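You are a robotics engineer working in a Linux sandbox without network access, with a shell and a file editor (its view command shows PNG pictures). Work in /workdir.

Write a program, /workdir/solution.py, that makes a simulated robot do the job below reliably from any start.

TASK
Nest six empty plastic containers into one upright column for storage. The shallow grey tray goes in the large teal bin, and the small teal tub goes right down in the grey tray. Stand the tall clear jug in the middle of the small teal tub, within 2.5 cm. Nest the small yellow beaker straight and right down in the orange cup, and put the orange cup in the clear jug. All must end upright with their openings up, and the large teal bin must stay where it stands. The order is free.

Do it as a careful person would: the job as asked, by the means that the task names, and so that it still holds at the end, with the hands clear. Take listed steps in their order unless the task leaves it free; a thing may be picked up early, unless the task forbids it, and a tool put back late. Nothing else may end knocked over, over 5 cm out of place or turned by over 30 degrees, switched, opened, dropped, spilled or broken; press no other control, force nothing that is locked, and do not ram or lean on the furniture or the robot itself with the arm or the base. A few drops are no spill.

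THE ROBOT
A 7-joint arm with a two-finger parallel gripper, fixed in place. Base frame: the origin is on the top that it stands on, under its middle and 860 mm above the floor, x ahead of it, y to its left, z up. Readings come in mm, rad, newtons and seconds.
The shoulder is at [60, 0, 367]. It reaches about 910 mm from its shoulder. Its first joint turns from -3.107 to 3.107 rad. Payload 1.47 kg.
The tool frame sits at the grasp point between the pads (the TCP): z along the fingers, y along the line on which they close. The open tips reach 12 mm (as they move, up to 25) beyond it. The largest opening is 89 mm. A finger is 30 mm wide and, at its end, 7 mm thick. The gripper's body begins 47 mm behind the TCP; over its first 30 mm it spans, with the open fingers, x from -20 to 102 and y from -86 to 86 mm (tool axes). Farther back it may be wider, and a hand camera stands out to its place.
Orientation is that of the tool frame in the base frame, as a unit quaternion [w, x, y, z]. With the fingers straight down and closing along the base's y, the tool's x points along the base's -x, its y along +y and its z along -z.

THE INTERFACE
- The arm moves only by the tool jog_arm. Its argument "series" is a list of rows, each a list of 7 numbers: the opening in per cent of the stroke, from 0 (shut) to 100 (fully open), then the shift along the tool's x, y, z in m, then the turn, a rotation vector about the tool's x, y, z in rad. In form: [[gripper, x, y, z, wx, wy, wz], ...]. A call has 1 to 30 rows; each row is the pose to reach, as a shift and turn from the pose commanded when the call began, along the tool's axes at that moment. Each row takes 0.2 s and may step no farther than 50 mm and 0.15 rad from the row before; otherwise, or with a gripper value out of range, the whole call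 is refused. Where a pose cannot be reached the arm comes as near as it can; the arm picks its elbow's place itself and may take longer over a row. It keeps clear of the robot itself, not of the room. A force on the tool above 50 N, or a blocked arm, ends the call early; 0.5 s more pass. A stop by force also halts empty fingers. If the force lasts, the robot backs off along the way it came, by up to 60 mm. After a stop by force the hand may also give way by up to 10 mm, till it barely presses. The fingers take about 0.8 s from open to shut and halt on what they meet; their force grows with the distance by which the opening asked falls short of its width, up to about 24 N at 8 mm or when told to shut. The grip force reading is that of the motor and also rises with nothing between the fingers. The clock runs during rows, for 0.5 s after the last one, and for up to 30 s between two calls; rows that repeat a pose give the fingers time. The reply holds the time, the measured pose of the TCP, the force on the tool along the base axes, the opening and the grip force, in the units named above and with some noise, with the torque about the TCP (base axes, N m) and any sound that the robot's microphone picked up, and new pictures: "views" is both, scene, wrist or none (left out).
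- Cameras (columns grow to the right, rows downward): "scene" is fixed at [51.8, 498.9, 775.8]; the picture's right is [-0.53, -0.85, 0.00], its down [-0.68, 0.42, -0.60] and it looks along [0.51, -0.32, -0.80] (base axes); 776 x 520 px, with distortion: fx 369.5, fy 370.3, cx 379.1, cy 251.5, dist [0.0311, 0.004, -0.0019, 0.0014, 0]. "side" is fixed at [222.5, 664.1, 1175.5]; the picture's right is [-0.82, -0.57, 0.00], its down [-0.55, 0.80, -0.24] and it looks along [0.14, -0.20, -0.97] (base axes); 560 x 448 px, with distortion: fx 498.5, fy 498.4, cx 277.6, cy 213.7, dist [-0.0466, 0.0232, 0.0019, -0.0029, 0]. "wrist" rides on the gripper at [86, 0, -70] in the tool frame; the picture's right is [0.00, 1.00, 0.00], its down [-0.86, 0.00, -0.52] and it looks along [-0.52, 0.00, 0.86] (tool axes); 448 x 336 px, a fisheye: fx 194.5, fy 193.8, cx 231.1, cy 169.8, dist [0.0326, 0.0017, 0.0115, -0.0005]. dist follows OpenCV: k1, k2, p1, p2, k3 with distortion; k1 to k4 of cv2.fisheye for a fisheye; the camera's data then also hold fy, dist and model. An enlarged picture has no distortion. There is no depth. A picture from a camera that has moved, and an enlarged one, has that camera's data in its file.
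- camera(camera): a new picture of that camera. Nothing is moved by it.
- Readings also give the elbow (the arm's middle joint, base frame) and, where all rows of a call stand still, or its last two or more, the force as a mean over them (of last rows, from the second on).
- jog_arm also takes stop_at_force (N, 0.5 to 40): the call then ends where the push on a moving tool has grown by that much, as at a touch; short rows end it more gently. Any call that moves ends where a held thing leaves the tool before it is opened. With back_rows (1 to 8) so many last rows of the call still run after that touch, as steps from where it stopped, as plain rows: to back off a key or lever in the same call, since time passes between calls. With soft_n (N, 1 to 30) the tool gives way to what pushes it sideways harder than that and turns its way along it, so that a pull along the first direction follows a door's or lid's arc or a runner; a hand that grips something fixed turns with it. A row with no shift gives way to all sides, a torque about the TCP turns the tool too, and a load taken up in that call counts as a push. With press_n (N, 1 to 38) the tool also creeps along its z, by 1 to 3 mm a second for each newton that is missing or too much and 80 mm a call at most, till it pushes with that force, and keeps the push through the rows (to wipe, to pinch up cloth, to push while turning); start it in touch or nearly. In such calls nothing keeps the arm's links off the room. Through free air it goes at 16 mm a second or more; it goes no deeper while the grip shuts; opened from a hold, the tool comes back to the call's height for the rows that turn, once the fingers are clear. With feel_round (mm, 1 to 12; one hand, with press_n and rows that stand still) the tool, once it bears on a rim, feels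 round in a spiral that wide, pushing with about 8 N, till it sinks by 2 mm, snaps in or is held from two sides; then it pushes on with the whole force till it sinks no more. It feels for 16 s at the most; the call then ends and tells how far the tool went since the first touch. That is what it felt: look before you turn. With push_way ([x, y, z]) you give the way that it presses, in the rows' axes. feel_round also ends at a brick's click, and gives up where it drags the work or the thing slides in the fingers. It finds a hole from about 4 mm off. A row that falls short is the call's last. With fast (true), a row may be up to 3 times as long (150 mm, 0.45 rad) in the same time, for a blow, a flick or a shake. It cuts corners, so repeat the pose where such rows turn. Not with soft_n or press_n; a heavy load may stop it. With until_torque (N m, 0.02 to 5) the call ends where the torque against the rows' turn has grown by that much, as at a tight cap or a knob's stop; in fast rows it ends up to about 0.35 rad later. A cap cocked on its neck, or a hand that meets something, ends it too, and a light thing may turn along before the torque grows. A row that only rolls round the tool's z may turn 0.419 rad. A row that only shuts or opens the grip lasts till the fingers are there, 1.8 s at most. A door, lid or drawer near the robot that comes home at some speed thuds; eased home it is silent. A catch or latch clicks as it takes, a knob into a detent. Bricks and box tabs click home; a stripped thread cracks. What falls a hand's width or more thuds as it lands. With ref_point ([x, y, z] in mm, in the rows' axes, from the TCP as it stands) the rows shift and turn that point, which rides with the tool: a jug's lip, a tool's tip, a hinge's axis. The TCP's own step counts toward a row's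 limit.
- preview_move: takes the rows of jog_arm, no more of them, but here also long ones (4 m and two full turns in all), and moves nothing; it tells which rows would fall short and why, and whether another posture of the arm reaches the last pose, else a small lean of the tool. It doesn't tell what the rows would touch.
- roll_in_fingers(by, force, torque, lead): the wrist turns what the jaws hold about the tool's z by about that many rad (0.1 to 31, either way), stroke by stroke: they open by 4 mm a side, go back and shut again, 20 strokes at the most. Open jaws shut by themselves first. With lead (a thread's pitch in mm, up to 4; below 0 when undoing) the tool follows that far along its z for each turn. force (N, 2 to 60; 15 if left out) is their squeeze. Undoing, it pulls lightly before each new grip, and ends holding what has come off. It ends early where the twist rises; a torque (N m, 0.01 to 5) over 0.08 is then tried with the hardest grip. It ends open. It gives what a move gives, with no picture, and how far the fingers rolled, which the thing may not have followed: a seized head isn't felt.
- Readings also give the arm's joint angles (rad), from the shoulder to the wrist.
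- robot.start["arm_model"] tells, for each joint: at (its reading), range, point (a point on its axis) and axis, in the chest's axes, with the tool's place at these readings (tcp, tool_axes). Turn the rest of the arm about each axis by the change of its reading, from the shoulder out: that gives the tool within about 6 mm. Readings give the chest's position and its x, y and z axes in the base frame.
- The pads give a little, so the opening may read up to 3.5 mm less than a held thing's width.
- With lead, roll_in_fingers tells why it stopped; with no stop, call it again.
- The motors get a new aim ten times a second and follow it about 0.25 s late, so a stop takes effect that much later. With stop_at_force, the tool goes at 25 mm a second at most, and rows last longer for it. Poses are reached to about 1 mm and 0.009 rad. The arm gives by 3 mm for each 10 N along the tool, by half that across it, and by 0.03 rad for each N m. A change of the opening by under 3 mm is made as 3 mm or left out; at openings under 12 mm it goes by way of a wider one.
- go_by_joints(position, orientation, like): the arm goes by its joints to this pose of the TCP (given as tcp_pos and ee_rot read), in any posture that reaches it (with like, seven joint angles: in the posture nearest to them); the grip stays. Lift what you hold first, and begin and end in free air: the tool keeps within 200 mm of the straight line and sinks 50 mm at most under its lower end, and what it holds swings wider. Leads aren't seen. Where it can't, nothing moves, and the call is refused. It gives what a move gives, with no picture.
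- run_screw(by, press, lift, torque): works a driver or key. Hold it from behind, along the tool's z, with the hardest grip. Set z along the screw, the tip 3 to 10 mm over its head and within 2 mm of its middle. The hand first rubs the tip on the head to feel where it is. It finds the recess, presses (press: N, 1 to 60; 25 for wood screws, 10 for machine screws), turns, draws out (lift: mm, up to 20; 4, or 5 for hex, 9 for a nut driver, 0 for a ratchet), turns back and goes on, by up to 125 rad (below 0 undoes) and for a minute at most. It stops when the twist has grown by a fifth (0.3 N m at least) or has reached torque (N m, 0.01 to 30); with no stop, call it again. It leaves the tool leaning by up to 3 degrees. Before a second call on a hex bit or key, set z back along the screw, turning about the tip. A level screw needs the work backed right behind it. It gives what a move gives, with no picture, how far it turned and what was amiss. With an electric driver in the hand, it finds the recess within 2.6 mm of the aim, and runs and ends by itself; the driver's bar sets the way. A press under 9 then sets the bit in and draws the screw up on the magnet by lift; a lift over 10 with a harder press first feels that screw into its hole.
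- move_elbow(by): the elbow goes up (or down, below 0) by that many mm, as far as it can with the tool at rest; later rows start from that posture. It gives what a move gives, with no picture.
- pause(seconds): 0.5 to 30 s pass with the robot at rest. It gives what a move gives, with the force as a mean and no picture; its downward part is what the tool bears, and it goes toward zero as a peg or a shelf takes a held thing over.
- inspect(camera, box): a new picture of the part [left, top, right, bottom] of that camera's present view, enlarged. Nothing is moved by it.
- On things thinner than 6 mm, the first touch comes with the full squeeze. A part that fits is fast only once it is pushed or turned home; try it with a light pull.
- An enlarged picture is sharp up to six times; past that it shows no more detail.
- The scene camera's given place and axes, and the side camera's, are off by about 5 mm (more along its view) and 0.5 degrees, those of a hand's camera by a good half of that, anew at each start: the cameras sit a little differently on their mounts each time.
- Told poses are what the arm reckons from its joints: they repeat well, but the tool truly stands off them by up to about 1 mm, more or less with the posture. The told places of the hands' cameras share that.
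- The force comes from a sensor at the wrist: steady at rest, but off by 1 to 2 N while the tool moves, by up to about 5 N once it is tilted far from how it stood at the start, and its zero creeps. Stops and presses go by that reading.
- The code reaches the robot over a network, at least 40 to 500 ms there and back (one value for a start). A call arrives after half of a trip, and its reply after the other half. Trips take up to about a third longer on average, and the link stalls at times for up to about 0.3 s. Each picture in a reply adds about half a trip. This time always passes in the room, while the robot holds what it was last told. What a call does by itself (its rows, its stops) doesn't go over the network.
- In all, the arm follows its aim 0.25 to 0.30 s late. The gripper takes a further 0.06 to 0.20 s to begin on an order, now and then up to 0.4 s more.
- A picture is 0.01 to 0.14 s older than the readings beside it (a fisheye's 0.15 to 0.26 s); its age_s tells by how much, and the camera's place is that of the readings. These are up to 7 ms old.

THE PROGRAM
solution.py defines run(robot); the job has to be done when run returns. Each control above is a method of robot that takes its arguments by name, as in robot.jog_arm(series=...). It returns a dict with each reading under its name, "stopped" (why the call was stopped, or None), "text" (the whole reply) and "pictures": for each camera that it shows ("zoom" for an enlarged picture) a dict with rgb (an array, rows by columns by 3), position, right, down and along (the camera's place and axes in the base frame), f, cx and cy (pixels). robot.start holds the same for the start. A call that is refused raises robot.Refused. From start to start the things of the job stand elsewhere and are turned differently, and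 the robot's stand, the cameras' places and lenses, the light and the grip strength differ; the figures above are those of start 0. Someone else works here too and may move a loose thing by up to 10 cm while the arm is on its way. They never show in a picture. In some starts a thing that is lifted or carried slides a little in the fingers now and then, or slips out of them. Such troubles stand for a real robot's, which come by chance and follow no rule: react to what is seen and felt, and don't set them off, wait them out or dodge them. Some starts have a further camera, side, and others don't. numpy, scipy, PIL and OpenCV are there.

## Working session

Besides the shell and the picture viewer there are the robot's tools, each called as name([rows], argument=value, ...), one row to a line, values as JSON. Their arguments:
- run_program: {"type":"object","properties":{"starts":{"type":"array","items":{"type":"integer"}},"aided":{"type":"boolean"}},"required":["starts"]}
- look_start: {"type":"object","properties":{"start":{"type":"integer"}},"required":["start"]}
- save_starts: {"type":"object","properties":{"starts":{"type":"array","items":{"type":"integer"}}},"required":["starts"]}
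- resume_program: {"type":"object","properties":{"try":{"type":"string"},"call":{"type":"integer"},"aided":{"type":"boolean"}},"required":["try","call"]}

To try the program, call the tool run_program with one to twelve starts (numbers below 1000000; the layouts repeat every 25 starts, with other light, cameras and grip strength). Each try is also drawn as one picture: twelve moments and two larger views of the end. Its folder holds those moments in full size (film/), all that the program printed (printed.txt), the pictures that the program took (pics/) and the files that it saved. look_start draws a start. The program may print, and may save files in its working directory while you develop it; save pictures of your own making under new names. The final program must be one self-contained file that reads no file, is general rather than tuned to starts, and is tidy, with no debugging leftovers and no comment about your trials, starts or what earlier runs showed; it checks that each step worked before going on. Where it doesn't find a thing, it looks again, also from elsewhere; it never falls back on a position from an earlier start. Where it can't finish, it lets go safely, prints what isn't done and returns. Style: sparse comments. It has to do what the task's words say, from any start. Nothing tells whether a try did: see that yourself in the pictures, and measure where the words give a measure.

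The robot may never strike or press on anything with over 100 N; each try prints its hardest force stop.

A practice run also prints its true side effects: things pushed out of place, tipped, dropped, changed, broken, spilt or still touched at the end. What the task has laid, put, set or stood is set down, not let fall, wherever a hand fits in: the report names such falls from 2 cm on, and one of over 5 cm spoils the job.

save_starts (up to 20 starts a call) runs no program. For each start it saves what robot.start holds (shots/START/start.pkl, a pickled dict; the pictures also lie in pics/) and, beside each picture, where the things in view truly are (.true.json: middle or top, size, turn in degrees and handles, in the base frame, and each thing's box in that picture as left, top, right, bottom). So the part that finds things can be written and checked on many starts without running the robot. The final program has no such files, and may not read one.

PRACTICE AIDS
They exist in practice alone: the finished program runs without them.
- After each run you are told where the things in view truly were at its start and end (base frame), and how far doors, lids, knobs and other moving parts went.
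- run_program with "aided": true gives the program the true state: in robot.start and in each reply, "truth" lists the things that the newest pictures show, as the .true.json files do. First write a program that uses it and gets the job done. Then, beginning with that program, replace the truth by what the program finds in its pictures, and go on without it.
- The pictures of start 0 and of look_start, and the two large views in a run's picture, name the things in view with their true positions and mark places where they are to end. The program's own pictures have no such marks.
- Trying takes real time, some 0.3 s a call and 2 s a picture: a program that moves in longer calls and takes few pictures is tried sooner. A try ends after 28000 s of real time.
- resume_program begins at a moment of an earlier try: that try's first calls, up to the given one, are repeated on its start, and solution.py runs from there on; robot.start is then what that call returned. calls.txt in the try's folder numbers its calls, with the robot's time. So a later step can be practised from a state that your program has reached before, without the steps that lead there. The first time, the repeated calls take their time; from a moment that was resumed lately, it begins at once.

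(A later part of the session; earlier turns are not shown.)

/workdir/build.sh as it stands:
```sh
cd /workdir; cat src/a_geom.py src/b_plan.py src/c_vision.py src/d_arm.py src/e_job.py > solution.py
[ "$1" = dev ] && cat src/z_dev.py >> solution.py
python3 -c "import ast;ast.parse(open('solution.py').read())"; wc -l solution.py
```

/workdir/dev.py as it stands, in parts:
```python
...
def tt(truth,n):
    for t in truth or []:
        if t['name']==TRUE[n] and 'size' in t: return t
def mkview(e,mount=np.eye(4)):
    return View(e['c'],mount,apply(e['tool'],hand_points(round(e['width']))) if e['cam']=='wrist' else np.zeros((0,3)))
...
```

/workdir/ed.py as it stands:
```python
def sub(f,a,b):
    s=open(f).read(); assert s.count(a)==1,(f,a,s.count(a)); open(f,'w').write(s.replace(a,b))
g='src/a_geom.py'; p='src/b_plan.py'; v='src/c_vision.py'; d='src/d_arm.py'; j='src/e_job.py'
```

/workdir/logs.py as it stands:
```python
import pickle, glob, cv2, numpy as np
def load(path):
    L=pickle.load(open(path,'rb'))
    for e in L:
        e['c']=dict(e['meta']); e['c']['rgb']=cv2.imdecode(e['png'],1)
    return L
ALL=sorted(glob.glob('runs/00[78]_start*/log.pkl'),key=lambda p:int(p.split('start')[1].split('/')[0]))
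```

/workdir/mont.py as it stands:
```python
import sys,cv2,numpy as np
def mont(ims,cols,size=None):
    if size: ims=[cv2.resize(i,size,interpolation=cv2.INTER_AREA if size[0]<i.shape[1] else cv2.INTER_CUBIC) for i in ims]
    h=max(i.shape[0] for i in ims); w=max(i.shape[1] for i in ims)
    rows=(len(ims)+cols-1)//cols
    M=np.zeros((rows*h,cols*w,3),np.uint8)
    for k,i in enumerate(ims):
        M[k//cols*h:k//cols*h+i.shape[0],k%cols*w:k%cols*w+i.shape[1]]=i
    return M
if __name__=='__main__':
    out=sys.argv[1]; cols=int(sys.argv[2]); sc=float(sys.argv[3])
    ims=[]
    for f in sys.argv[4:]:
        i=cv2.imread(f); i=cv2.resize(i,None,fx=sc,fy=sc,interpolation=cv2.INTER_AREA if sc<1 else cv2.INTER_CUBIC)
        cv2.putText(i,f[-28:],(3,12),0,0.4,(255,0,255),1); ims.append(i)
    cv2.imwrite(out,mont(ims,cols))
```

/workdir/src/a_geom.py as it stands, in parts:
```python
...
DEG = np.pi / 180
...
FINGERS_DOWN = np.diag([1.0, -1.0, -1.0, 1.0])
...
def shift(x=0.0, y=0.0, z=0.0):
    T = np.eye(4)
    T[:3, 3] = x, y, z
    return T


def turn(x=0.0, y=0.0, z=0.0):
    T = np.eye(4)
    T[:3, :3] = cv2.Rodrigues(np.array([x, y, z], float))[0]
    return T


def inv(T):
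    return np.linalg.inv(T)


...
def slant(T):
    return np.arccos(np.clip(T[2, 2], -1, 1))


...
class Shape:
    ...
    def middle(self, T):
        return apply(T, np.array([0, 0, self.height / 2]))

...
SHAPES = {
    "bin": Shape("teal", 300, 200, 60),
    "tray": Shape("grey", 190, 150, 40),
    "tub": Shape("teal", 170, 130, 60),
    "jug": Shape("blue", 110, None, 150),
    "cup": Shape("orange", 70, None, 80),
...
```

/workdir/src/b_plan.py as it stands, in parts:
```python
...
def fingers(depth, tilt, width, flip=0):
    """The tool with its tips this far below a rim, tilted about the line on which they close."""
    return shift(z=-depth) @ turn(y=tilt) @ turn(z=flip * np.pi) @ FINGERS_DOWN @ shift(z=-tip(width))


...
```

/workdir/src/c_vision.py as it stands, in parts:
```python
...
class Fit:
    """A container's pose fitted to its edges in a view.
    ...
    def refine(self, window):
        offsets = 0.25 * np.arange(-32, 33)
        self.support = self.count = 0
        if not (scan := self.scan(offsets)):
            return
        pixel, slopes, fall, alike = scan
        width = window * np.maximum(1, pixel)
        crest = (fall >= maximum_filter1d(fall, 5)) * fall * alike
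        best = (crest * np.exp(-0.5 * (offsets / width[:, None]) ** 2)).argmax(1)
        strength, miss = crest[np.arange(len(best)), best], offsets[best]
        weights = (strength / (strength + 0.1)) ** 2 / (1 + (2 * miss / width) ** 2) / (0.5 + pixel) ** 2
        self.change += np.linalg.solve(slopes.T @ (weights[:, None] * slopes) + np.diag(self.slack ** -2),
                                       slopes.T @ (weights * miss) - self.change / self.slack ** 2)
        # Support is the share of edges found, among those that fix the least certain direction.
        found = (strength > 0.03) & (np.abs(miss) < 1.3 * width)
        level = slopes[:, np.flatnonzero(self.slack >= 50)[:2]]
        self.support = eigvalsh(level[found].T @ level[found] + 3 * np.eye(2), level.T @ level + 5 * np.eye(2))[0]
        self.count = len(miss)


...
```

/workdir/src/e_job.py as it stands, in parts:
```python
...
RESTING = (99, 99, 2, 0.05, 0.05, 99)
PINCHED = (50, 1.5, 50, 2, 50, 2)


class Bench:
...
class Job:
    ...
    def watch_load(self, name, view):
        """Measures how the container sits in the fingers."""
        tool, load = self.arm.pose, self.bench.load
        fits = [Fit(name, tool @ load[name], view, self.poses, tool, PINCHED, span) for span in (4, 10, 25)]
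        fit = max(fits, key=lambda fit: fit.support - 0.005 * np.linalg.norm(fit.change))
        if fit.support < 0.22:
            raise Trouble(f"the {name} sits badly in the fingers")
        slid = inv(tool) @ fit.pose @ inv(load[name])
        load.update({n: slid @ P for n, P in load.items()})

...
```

View /tmp/ov.png

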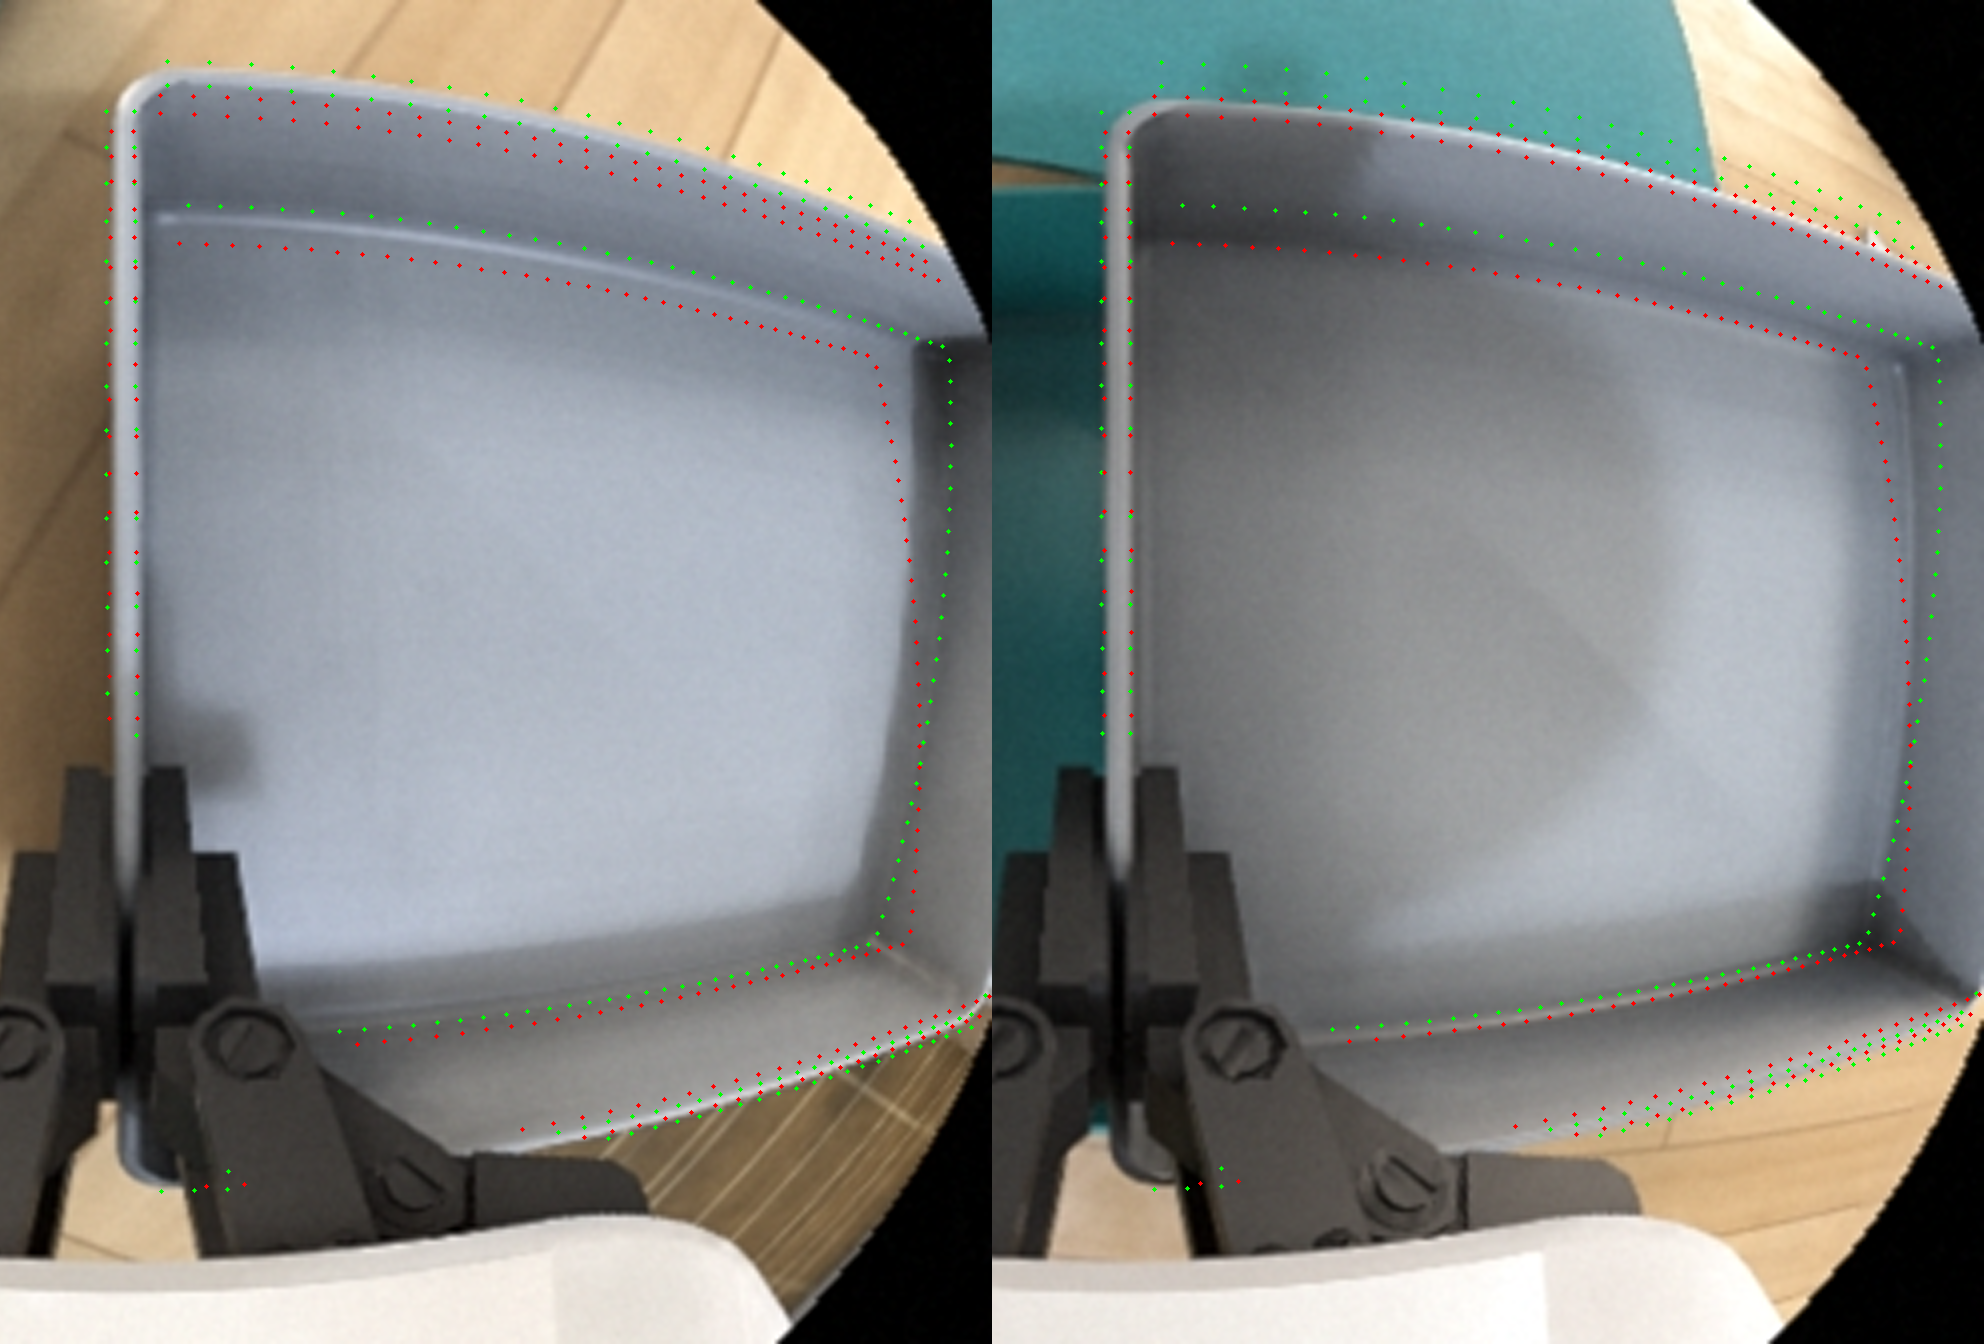

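```bash
cd /workdir && cat > t_seq.py <<'E'
from dev import *
def carries():
    out=[]
    for p in sorted(glob.glob('runs/*/log.pkl')):
        if int(p[5:8])<10: continue
        L=pickle.load(open(p,'rb')); cur=None
        for i,e in enumerate(L):
            n=next(iter(e['load'])) if e['load'] else None
            if n is None or e['cam']!='wrist': 
                if n is None: cur=None
                continue
            t=tt(e['truth'],n)
            if cur is None or cur['name']!=n:
                cur=dict(name=n,run=p.split('/')[1],frames=[]); out.append(cur)
            e['i']=i; e['t']=t; cur['frames'].append(e)
    return [c for c in out if any(f['t'] for f in c['frames'])]
if __name__=='__main__':
    C=carries(); pickle.dump(C,open('/tmp/carries.pkl','wb'))
    from collections import Counter
    print(Counter(c['name'] for c in C), sum(len(c['frames']) for c in C))
    # true slides: displacement of the middle in a frame with z down and y the closing way
    for c in C:
        if c['name'] not in('tray','tub','jug'): continue
        n=c['name']; f0=c['frames'][0]; P=f0['load'][n]
        e=[f for f in c['frames'] if f['t']][-1]
        nominal=e['tool']@P
        d=np.array(e['t']['centre'])-SHAPES[n].middle(nominal)
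        d=d@e['tool'][:3,:3]
        if np.linalg.norm(d)>7 or abs(slant(nominal)/DEG-e['t']['tilt'])>2.5:
            print(c['run'],n,'hold',np.round(inv(P)[:3,3]),'slant %.0f'%(slant(inv(P)@FINGERS_DOWN)/DEG),'d',np.round(d,1),'tilt nominal %.1f true %d'%(slant(nominal)/DEG,e['t']['tilt']))
E
python3 t_seq.py
```

```text
Counter({'beaker': 155, 'tray': 111, 'tub': 101, 'jug': 90, 'cup': 87}) 1159
010_start0 tray hold [-94.  24.  37.] slant 21 d [-5.7  0.3 11.6] tilt nominal 5.2 true 0
010_start15 tray hold [-54.  74.  37.] slant 21 d [-2.9 -1.   5.7] tilt nominal 4.2 true 1
010_start15 tub hold [-84.   0.  64.] slant 0 d [ 0.2 -0.6  7.7] tilt nominal 0.6 true 0
010_start5 tray hold [-54. -74.  37.] slant 21 d [-3.  -0.1  3. ] tilt nominal 3.3 true 0
015_start43 tray hold [-94.  36.  37.] slant 14 d [ 5.3 -0.6 16.5] tilt nominal 16.3 true 0
015_start44 tray hold [94. 24. 37.] slant 21 d [-2.7  0.1  8.1] tilt nominal 4.2 true 0
019_start64 tray hold [94. 44. 35.] slant 35 d [-6.7 -0.3  7.4] tilt nominal 8.1 true 0
019_start66 tub hold [ 0. 64. 64.] slant 0 d [-1.5 -0.   7.6] tilt nominal 0.4 true 1
019_start70 tray hold [94. 24. 37.] slant 21 d [-3.9 -0.6 13.4] tilt nominal 6.2 true 0
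022_start70 tray hold [94. 24. 37.] slant 21 d [-1.  -0.3  5.3] tilt nominal 2.6 true 0
022_start78 tub hold [84. -0. 64.] slant 0 d [-0.6  0.2  8.3] tilt nominal 0.4 true 1
023_start88 tray hold [-94.  41.  36.] slant 28 d [-4.8  0.3  5.5] tilt nominal 4.2 true 0
023_start88 tub hold [ -0. -64.  64.] slant 0 d [0.1 0.  8.7] tilt nominal 0.6 true 0
023_start89 tray hold [93. 24. 37.] slant 21 d [-2.9 -0.4  7.3] tilt nominal 3.0 true 1
023_start89 jug hold [ -0. -52. 142.] slant 3 d [-0.3  0.9  9.1] tilt nominal 0.8 true 0
023_start90 tub hold [-15. -64.  64.] slant 0 d [0.8 0.5 7.7] tilt nominal 3.2 true 1
025_start233 tub hold [84.  0. 64.] slant 0 d [-0.2 -2.5 21.3] tilt nominal 1.2 true 5
025_start234 tray hold [94. 39. 37.] slant 21 d [-13.6  -5.5  36. ] tilt nominal 9.8 true 0
026_start85 tub hold [84. -0. 64.] slant 0 d [-1.  -0.3  6.9] tilt nominal 0.6 true 0
026_start85 jug hold [ -6. -52. 142.] slant 14 d [ 2.3 -0.2 -1.2] tilt nominal 4.3 true 1
028_start260 tub hold [84.  0. 64.] slant 0 d [-1.1 -0.4  7.2] tilt nominal 0.6 true 1
028_start260 jug hold [ -6. -52. 142.] slant 14 d [-0.3 -0.1 -0.6] tilt nominal 2.9 true 0
030_start97 tub hold [-0. 64. 64.] slant 0 d [-1.7  0.7  7.4] tilt nominal 0.1 true 1
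032_start1010 tray hold [94. 39. 37.] slant 21 d [-1.9  1.   4.6] tilt nominal 4.8 true 0
040_start1005 jug hold [  6. -52. 142.] slant 14 d [ 0.3 -3.1  3.5] tilt nominal 5.2 true 1
040_start1010 jug hold [ -6. -52. 142.] slant 14 d [ 3.4 -1.6 -1.5] tilt nominal 5.7 true 1
042_start1035 tray hold [93. 39. 37.] slant 21 d [-2.7 -0.2  0.9] tilt nominal 13.4 true 9
```

```bash
cd /workdir && cat > t_seq2.py <<'E'
from dev import *
from multiprocessing import Pool
C=pickle.load(open('/tmp/carries.pkl','rb'))
def hang(tool):
    down=-tool[2,:3]
    return tool@turn(y=np.arctan2(down[0],down[2]))
def A(n,P,P0,v,e):
    tool=e['tool']
    fs=[Fit(n,tool@P,v,e['poses'],tool,(50,1.5,50,2,50,2),s) for s in (4,10,25)]
    return max(fs,key=lambda f:f.support-0.005*np.linalg.norm(f.change))
def mkB(sx,anchor=False):
    def B(n,P,P0,v,e):
        tool=e['tool']
        fs=[Fit(n,tool@(P0 if anchor else P),v,e['poses'],hang(tool),(sx,1.5,50,2,50,2),s) for s in (4,10,25)]
        return max(fs,key=lambda f:f.support-0.005*np.linalg.norm(f.change))
    return B
V={'A':A,'B1':mkB(1),'B.5':mkB(.5),'B2':mkB(2),'C1':mkB(1,True)}
def work(c):
    n=c['name']; R={}
    views=[]
    for e in c['frames']:
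        e=dict(e); e['c']=dict(e['meta']); e['c']['rgb']=cv2.imdecode(e['png'],1); views.append((mkview(e,e['mount']),e))
    for k,fn in V.items():
        P=P0=c['frames'][0]['load'][n]; R[k]=[]
        for v,e in views:
            f=fn(n,P,P0,v,e)
            if f.support>.22: P=inv(e['tool'])@f.pose
            T=e['tool']@P
            if e['t']:
                d=SHAPES[n].middle(T)-e['t']['centre']
                R[k].append((e['i'],f.support,np.hypot(*d[:2]),d[2],abs(slant(T)/DEG-e['t']['tilt'])))
    return c['run'],n,R
if __name__=='__main__':
    names=sys.argv[1].split(',')
    with Pool(2) as p: out=p.map(work,[c for c in C if c['name'] in names],chunksize=4)
    pickle.dump(out,open('/tmp/seq_%s.pkl'%sys.argv[1],'wb'))
    for n in names:
        for k in V:
            X=np.array([r for _,m,R in out if m==n for r in R[k]])
            q=lambda x:np.round(np.percentile(x,[50,90,99,100]),1)
            print(n,k,len(X),'sup',np.round(np.percentile(X[:,1],[0,1,10,50]),2),'xy',q(X[:,2]),'z',q(abs(X[:,3]+2.5)),'tilt',q(X[:,4]))
E
time OMP_NUM_THREADS=1 OPENBLAS_NUM_THREADS=1 timeout 570 python3 t_seq2.py tray,tub,jug
```

```text
tray A 250 sup [0.1  0.42 0.56 0.78] xy [1.2 2.8 6.8 9.9] z [ 2.6  3.7  4.3 41.3] tilt [0.6 1.1 4.8 9.8]
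tray B1 250 sup [0.08 0.35 0.53 0.74] xy [1.1 2.6 4.1 4.7] z [ 2.8  3.9  5.2 41.3] tilt [0.5 0.9 2.3 9.8]
tray B.5 250 sup [0.08 0.39 0.54 0.74] xy [1.1 2.4 3.9 4.8] z [ 2.9  4.2  5.8 41.3] tilt [0.4 0.9 2.1 9.8]
tray B2 250 sup [0.08 0.35 0.52 0.75] xy [1.1 2.7 4.5 6.1] z [ 2.7  3.8  4.6 41.3] tilt [0.5 1.  3.4 9.8]
tray C1 250 sup [0.08 0.32 0.51 0.74] xy [1.  2.4 3.9 4. ] z [ 2.8  4.  12.4 41.3] tilt [ 0.5  0.9  6.2 18.3]
tub A 220 sup [0.31 0.42 0.51 0.72] xy [1.  2.1 2.8 3.8] z [2.2 3.3 4.2 4.7] tilt [0.5 0.8 1.6 3.9]
tub B1 220 sup [0.23 0.32 0.43 0.67] xy [0.9 1.9 2.9 3.3] z [2.3 3.3 4.2 4.9] tilt [0.4 0.8 1.4 2.7]
tub B.5 220 sup [0.23 0.31 0.42 0.67] xy [1.  1.9 2.8 3.1] z [2.4 3.2 4.2 4.6] tilt [0.4 0.8 1.3 2.4]
tub B2 220 sup [0.23 0.34 0.44 0.67] xy [1.  2.  2.9 3.5] z [2.2 3.3 4.2 4.8] tilt [0.5 0.8 1.5 3.2]
tub C1 220 sup [0.23 0.29 0.44 0.67] xy [1.  1.8 2.7 3.1] z [2.4 3.3 4.1 4.6] tilt [0.4 0.8 1.4 2.9]
jug A 215 sup [0.31 0.33 0.44 0.64] xy [2.3 3.7 5.2 6.7] z [1.5 2.9 4.6 5.1] tilt [0.7 1.5 2.3 3.2]
jug B1 215 sup [0.08 0.09 0.17 0.44] xy [1.9 3.5 4.8 7.2] z [1.8 3.2 5.3 7.2] tilt [0.6 1.5 2.4 3. ]
jug B.5 215 sup [0.08 0.09 0.18 0.44] xy [1.8 3.4 4.8 5.6] z [1.9 3.1 4.6 7.2] tilt [0.6 1.5 2.1 3. ]
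jug B2 215 sup [0.08 0.09 0.17 0.44] xy [2.  3.6 4.8 7.2] z [1.8 3.1 5.2 7.1] tilt [0.6 1.5 2.4 3. ]
jug C1 215 sup [0.08 0.09 0.18 0.44] xy [ 1.6  3.4  9.2 12.4] z [2.  3.5 6.9 7.6] tilt [0.6 1.5 5.2 7.5]
real	5m24.808s
user	10m32.065s
sys	0m2.199s
```

```bash
cd /workdir && cp -r src /tmp/src_041 && python3 - <<'E'
from ed import *
sub(v,"level = slopes[:, np.flatnonzero(self.slack >= 50)[:2]]","level = slopes[:, np.argsort(self.slack[:3])[1:]]")
E
cat > t_seq3.py <<'E'
from dev import *
from multiprocessing import Pool
C=pickle.load(open('/tmp/carries.pkl','rb'))
def hang(tool): return tool@turn(y=np.arctan2(-tool[2,0],-tool[2,2]))
FREE=(50,1.5,50,2,50,2)
def mk(tight,pen):
    def B(n,P,v,e):
        tool=e['tool']
        opts=([(tight,0)] if tight else [])+([(FREE,pen)] if pen is not None else [])
        fs=[(Fit(n,tool@P,v,e['poses'],hang(tool) if tight else tool,sl,s),p) for sl,p in opts for s in (4,10,25)]
        f,p=max(fs,key=lambda fp:fp[0].support-0.005*np.linalg.norm(fp[0].change)-fp[1])
        f.free=p>0
        return f
    return B
V={'A':mk(None,0),'T':mk((.8,.7,50,2,50,2),None),'D':mk((.8,.7,50,2,50,2),.15)}
def work(c):
    n=c['name']; R={}
    views=[]
    for e in c['frames']:
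        e=dict(e); e['c']=dict(e['meta']); e['c']['rgb']=cv2.imdecode(e['png'],1); views.append((mkview(e,e['mount']),e))
    for k,fn in V.items():
        P=c['frames'][0]['load'][n]; R[k]=[]
        for v,e in views:
            f=fn(n,P,v,e)
            if f.support>.22: P=inv(e['tool'])@f.pose
            T=e['tool']@P
            if e['t']:
                d=SHAPES[n].middle(T)-e['t']['centre']
                R[k].append((e['i'],f.support,np.hypot(*d[:2]),d[2],abs(slant(T)/DEG-e['t']['tilt']),f.free))
    return c['run'],n,R
if __name__=='__main__':
    names=sys.argv[1].split(',')
    with Pool(2) as p: out=p.map(work,[c for c in C if c['name'] in names],chunksize=4)
    pickle.dump(out,open('/tmp/seq_%s.pkl'%sys.argv[1],'wb'))
    for n in names:
        for k in V:
            X=np.array([r for _,m,R in out if m==n for r in R[k]])
            q=lambda x:np.round(np.percentile(x,[50,90,99,100]),1)
            print(n,k,len(X),'sup',np.round(np.percentile(X[:,1],[0,1,10,50]),2),'xy',q(X[:,2]),'z',q(abs(X[:,3])),'tilt',q(X[:,4]),'free',int(X[:,5].sum()))
E
time OMP_NUM_THREADS=1 OPENBLAS_NUM_THREADS=1 timeout 570 python3 t_seq3.py tray,tub,jug,cup,beaker
```

```text
tray A 250 sup [0.1  0.42 0.56 0.78] xy [1.2 2.8 6.8 9.9] z [ 0.7  1.8  3.7 38.8] tilt [0.6 1.1 4.8 9.8] free 0
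tray T 250 sup [0.08 0.34 0.56 0.78] xy [1.1 2.4 4.1 8.2] z [ 0.7  1.8  9.7 38.8] tilt [ 0.5  0.9  6.1 14.6] free 0
tray D 250 sup [0.08 0.43 0.57 0.78] xy [1.  2.4 4.  4.2] z [ 0.7  1.7  2.8 38.8] tilt [0.5 0.9 1.8 9.8] free 1
tub A 220 sup [0.31 0.42 0.51 0.72] xy [1.  2.1 2.8 3.8] z [0.6 1.9 4.  6.4] tilt [0.5 0.8 1.6 3.9] free 0
tub T 220 sup [0.32 0.41 0.51 0.71] xy [0.9 1.9 2.7 3. ] z [0.6 1.7 3.5 4.5] tilt [0.4 0.8 1.4 2.8] free 0
tub D 220 sup [0.32 0.41 0.51 0.71] xy [0.9 1.9 2.7 3. ] z [0.6 1.7 3.5 4.5] tilt [0.4 0.8 1.4 2.8] free 0
jug A 215 sup [0.31 0.33 0.44 0.64] xy [2.3 3.7 5.2 6.7] z [1.2 2.5 4.3 5.2] tilt [0.7 1.5 2.3 3.2] free 0
jug T 215 sup [0.3  0.33 0.42 0.63] xy [1.9 3.7 5.2 8.3] z [0.9 2.1 3.7 5.5] tilt [0.7 1.5 3.  3.6] free 0
jug D 215 sup [0.3  0.33 0.42 0.63] xy [1.9 3.7 5.2 8.3] z [0.9 2.1 3.7 5.5] tilt [0.7 1.5 3.  3.6] free 0
cup A 177 sup [0.69 0.72 0.79 0.86] xy [0.8 1.5 2.7 3. ] z [0.4 0.8 1.2 1.4] tilt [0.4 1.  1.2 1.4] free 0
cup T 177 sup [0.69 0.71 0.79 0.86] xy [0.7 1.5 2.4 3.1] z [0.5 1.  1.5 1.6] tilt [0.4 1.  1.3 1.4] free 0
cup D 177 sup [0.69 0.71 0.79 0.86] xy [0.7 1.5 2.4 3.1] z [0.5 1.  1.5 1.6] tilt [0.4 1.  1.3 1.4] free 0
beaker A 297 sup [0.5  0.52 0.54 0.68] xy [1.  1.8 2.6 7.7] z [0.4 1.  1.7 5.3] tilt [0.6 1.  1.9 3. ] free 0
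beaker T 297 sup [0.42 0.52 0.55 0.67] xy [0.9 1.7 2.5 2.7] z [0.4 0.9 1.3 1.5] tilt [0.6 1.1 1.9 2.1] free 0
beaker D 297 sup [0.42 0.52 0.55 0.67] xy [0.9 1.7 2.5 2.7] z [0.4 0.9 1.3 1.5] tilt [0.6 1.1 1.9 2.1] free 0
real	7m6.455s
user	13m46.607s
sys	0m3.113s
```

```bash
cd /workdir && python3 - <<'E'
from ed import *
sub(j,"PINCHED = (50, 1.5, 50, 2, 50, 2)\n","PINCHED = (50, 1.5, 50, 2, 50, 2)\nHANGING = (0.8, 0.7, 50, 2, 50, 2)\n")
sub(j,'''        """Measures how the container sits in the fingers."""
        tool, load = self.arm.pose, self.bench.load
        fits = [Fit(name, tool @ load[name], view, self.poses, tool, PINCHED, span) for span in (4, 10, 25)]
        fit = max(fits, key=lambda fit: fit.support - 0.005 * np.linalg.norm(fit.change))
''','''        """Measures how the container sits in the fingers; sinking and turning are likelier than a level shift."""
        tool, load = self.arm.pose, self.bench.load
        plumb = tool @ turn(y=np.arctan2(-tool[2, 0], -tool[2, 2]))
        fits = [Fit(name, tool @ load[name], view, self.poses, plumb, slack, span)
                for slack in (HANGING, PINCHED) for span in (4, 10, 25)]
        fit = max(fits, key=lambda fit: fit.support - 0.005 * np.linalg.norm(fit.change) - 0.003 * fit.slack[0])
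''')
E
cat t_1020.py; python3 - <<'E'
import pickle, numpy as np
out=pickle.load(open('/tmp/seq_tray,tub,jug,cup,beaker.pkl','rb'))
for run,n,R in out:
    a=np.array(R['A']); d=np.array(R['D'])
    if len(a) and (a[:,4].max()>2.6 or d[:,4].max()>2.6 or d[:,2].max()>5):
        print(run,n,'A tilt',np.round(a[:,4],1),'xy',np.round(a[:,2],1),'| D tilt',np.round(d[:,4],1),'xy',np.round(d[:,2],1),'s',np.round(d[:,1],2))
E
```

```text
import json, numpy as np, cv2
from solution import *
D='runs/039_start1020/pics/'
cam=np.eye(4); c0=json.load(open('start0/pics/000_wrist.json'))
def load(n):
    c=json.load(open(D+n+'.json')); c['rgb']=cv2.imread(D+n+'.png')[...,::-1]; c.setdefault('f',c.get('fx')); return c
def pose(c):
    T=np.eye(4); T[:3]=np.column_stack([c[k] for k in ('right','down','along','position')]); return T
cam[:3]=np.column_stack([[0,1,0],[-.857,0,-.515],[-.515,0,.857],[86,0,-70]])
P={'bin':shift(750,200),'tray':shift(740,200,4),'jug':shift(470,60)}
tub=shift(642,-24)@turn(z=-154*DEG)
ims=[]
for n,w in (('122_wrist',26),('127_wrist',3),('130_wrist',3)):
    c=load(n); tool=pose(c)@inv(cam); v=View(c,np.eye(4),apply(tool,hand_points(w)))
    print(n,np.round(tool[:3,3]),np.round(tool[:3,2],2),round(roll(tool)/DEG))
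    if w==26:
        f=Fit('tub',tub,v,P,tub@shift(z=60),RESTING,12); tub=f.pose; held=inv(shift(z=-42)@tool)@tub; fs=[f]; print(' hold',np.round(inv(held)[:3,3]))
    else: fs=[Fit('tub',tool@held,v,P,tool,PINCHED,s) for s in (4,10,25)]+[Fit('tub',tool@held,v,{},tool,(50,1.5,50,20,50,20),s) for s in (10,25)]
    for f in fs: print('  s%.2f n%d'%(f.support,f.count),np.round(f.change,1),'slant %.1f low %.0f'%(slant(f.pose)/DEG,apply(f.pose,SHAPES['tub'].surface)[:,2].min()))
    im=cv2.resize(np.ascontiguousarray(c['rgb'][...,::-1]),None,fx=1.4,fy=1.4)
    f=max(fs[:3],key=lambda fit: fit.support-0.005*np.linalg.norm(fit.change))
    for T,col in ((f.start,(0,0,255)),(f.pose,(0,255,255))):
        for q in v.project(outline('tub',T,v,{})[0]): cv2.circle(im,tuple(np.int32(q*1.4).tolist()),1,col,-1)
    ims.append(im)
cv2.imwrite('v/a.png',np.hstack(ims[1:]))
010_start5 jug A tilt [2.  1.5 0.6 1.7] xy [3.6 4.3 4.6 4.5] | D tilt [2.4 1.5 0.6 1.8] xy [4.6 5.  4.6 4.2] s [0.72 0.71 0.82 0.79]
011_start29 tray A tilt [0.9 3.1 3.7] xy [0.7 0.5 1. ] | D tilt [1.  0.1 0.1] xy [0.2 0.3 1.7] s [0.48 0.65 0.61]
022_start80 jug A tilt [1.3 1.4] xy [2.6 1.7] | D tilt [2.9 0.7] xy [5.1 5. ] s [0.64 0.63]
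025_start233 tub A tilt [1.  2.8 3.9] xy [2.  3.8 2.5] | D tilt [0.4 2.5 2.8] xy [0.2 3.  1.6] s [0.6  0.48 0.41]
025_start234 tray A tilt [9.8] xy [1.1] | D tilt [9.8] xy [1.1] s [0.08]
030_start95 jug A tilt [2.9 0.4 0.3] xy [4.5 1.6 2.1] | D tilt [3.  0.5 0.1] xy [4.5 1.3 1.4] s [0.55 0.69 0.6 ]
030_start96 jug A tilt [1.3 0.2 0.5 1.5 1.8] xy [2.3 1.9 3.5 2.4 2.6] | D tilt [1.6 0.3 2.4 2.2 3.2] xy [3.3 3.7 6.1 3.6 8.3] s [0.58 0.5  0.55 0.48 0.47]
038_start301 beaker A tilt [3.  1.7 1.9] xy [7.7 1.4 1.5] | D tilt [2.  1.7 1.8] xy [1.3 1.4 1.7] s [0.42 0.52 0.52]
040_start233 jug A tilt [3.2 0.6 0.3] xy [3.4 2.  4.7] | D tilt [3.6 1.1 0.2] xy [5.1 1.2 2.9] s [0.39 0.42 0.33]
042_start1035 tray A tilt [3.  4.  0.5 5.6 8.7] xy [4.5 5.7 7.9 9.2 9.9] | D tilt [0.4 0.2 0.  0.1 0.3] xy [2.4 2.6 1.8 2.1 2.5] s [0.68 0.84 0.84 0.71 0.71]
042_start1035 tray A tilt [3.  0.  0.2] xy [5.1 3.9 3.6] | D tilt [0.3 1.2 0.4] xy [3.3 3.1 3.2] s [0.54 0.56 0.69]
042_start1035 jug A tilt [1.5 0.4 0.7] xy [3.4 4.4 4.8] | D tilt [1.5 0.2 0.5] xy [3.8 4.9 5.2] s [0.76 0.72 0.57]
```

```bash
cd /workdir && sh build.sh && sed -e "s/else: fs=.*/else: plumb=tool@turn(y=np.arctan2(-tool[2,0],-tool[2,2])); fs=[Fit('tub',tool@held,v,P,plumb,sl,s) for sl in (HANGING,PINCHED) for s in (4,10,25)]/" -e "s/f=max(fs\[:3\],key=lambda fit: fit.support-0.005\*np.linalg.norm(fit.change))/f=max(fs,key=lambda fit: fit.support-0.005*np.linalg.norm(fit.change)-0.003*fit.slack[0]); print('  chosen',fs.index(f))/" t_1020.py > t_1020b.py && python3 t_1020b.py; awk 'length>120' solution.py | wc -l
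```

```text
1399 solution.py
122_wrist [655. -87. 107.] [-0. -0. -1.] 34
 hold [11. 64. 70.]
  s0.83 n288 [ 4.8 -1.5 -5.1  0.  -0.   0.1] slant 0.0 low -5
  chosen 0
127_wrist [656. -88.  90.] [ 0.  0. -1.] 35
  s0.75 n253 [ 0.2 -0.6  2.3  1.1 -1.9 -0.3] slant 0.8 low 16
  s0.78 n253 [ 0.2 -0.6  2.1  1.  -2.  -0.4] slant 0.8 low 16
  s0.78 n253 [ 0.2 -0.6  2.1  1.  -2.  -0.4] slant 0.8 low 16
  s0.73 n226 [-0.  -0.9  2.   0.8 -1.5 -0. ] slant 0.4 low 17
  s0.73 n226 [-0.  -0.9  2.1  0.8 -1.4 -0. ] slant 0.4 low 17
  s0.73 n226 [-0.  -0.9  2.1  0.8 -1.4 -0. ] slant 0.4 low 17
  chosen 1
130_wrist [721. 135. 139.] [ 0.01  0.   -1.  ] -12
  s0.06 n254 [ -0.4  -0.3   8.7   1.2 -14.8  -0. ] slant 7.0 low 49
  s0.34 n266 [  0.3  -0.4  18.1   1.  -20.2   0.3] slant 9.9 low 35
  s0.80 n260 [  1.8  -0.8  15.4  -0.1 -29.7   1. ] slant 14.9 low 31
  s0.21 n256 [ -1.7  -0.6  11.6   0.9 -16.    0.5] slant 7.6 low 45
  s0.22 n260 [ -0.2  -0.7  14.6   0.8 -20.5   0.6] slant 10.0 low 39
  s0.84 n259 [  4.9  -0.5  17.1   0.6 -33.4   0.2] slant 16.9 low 27
  chosen 2
0
```

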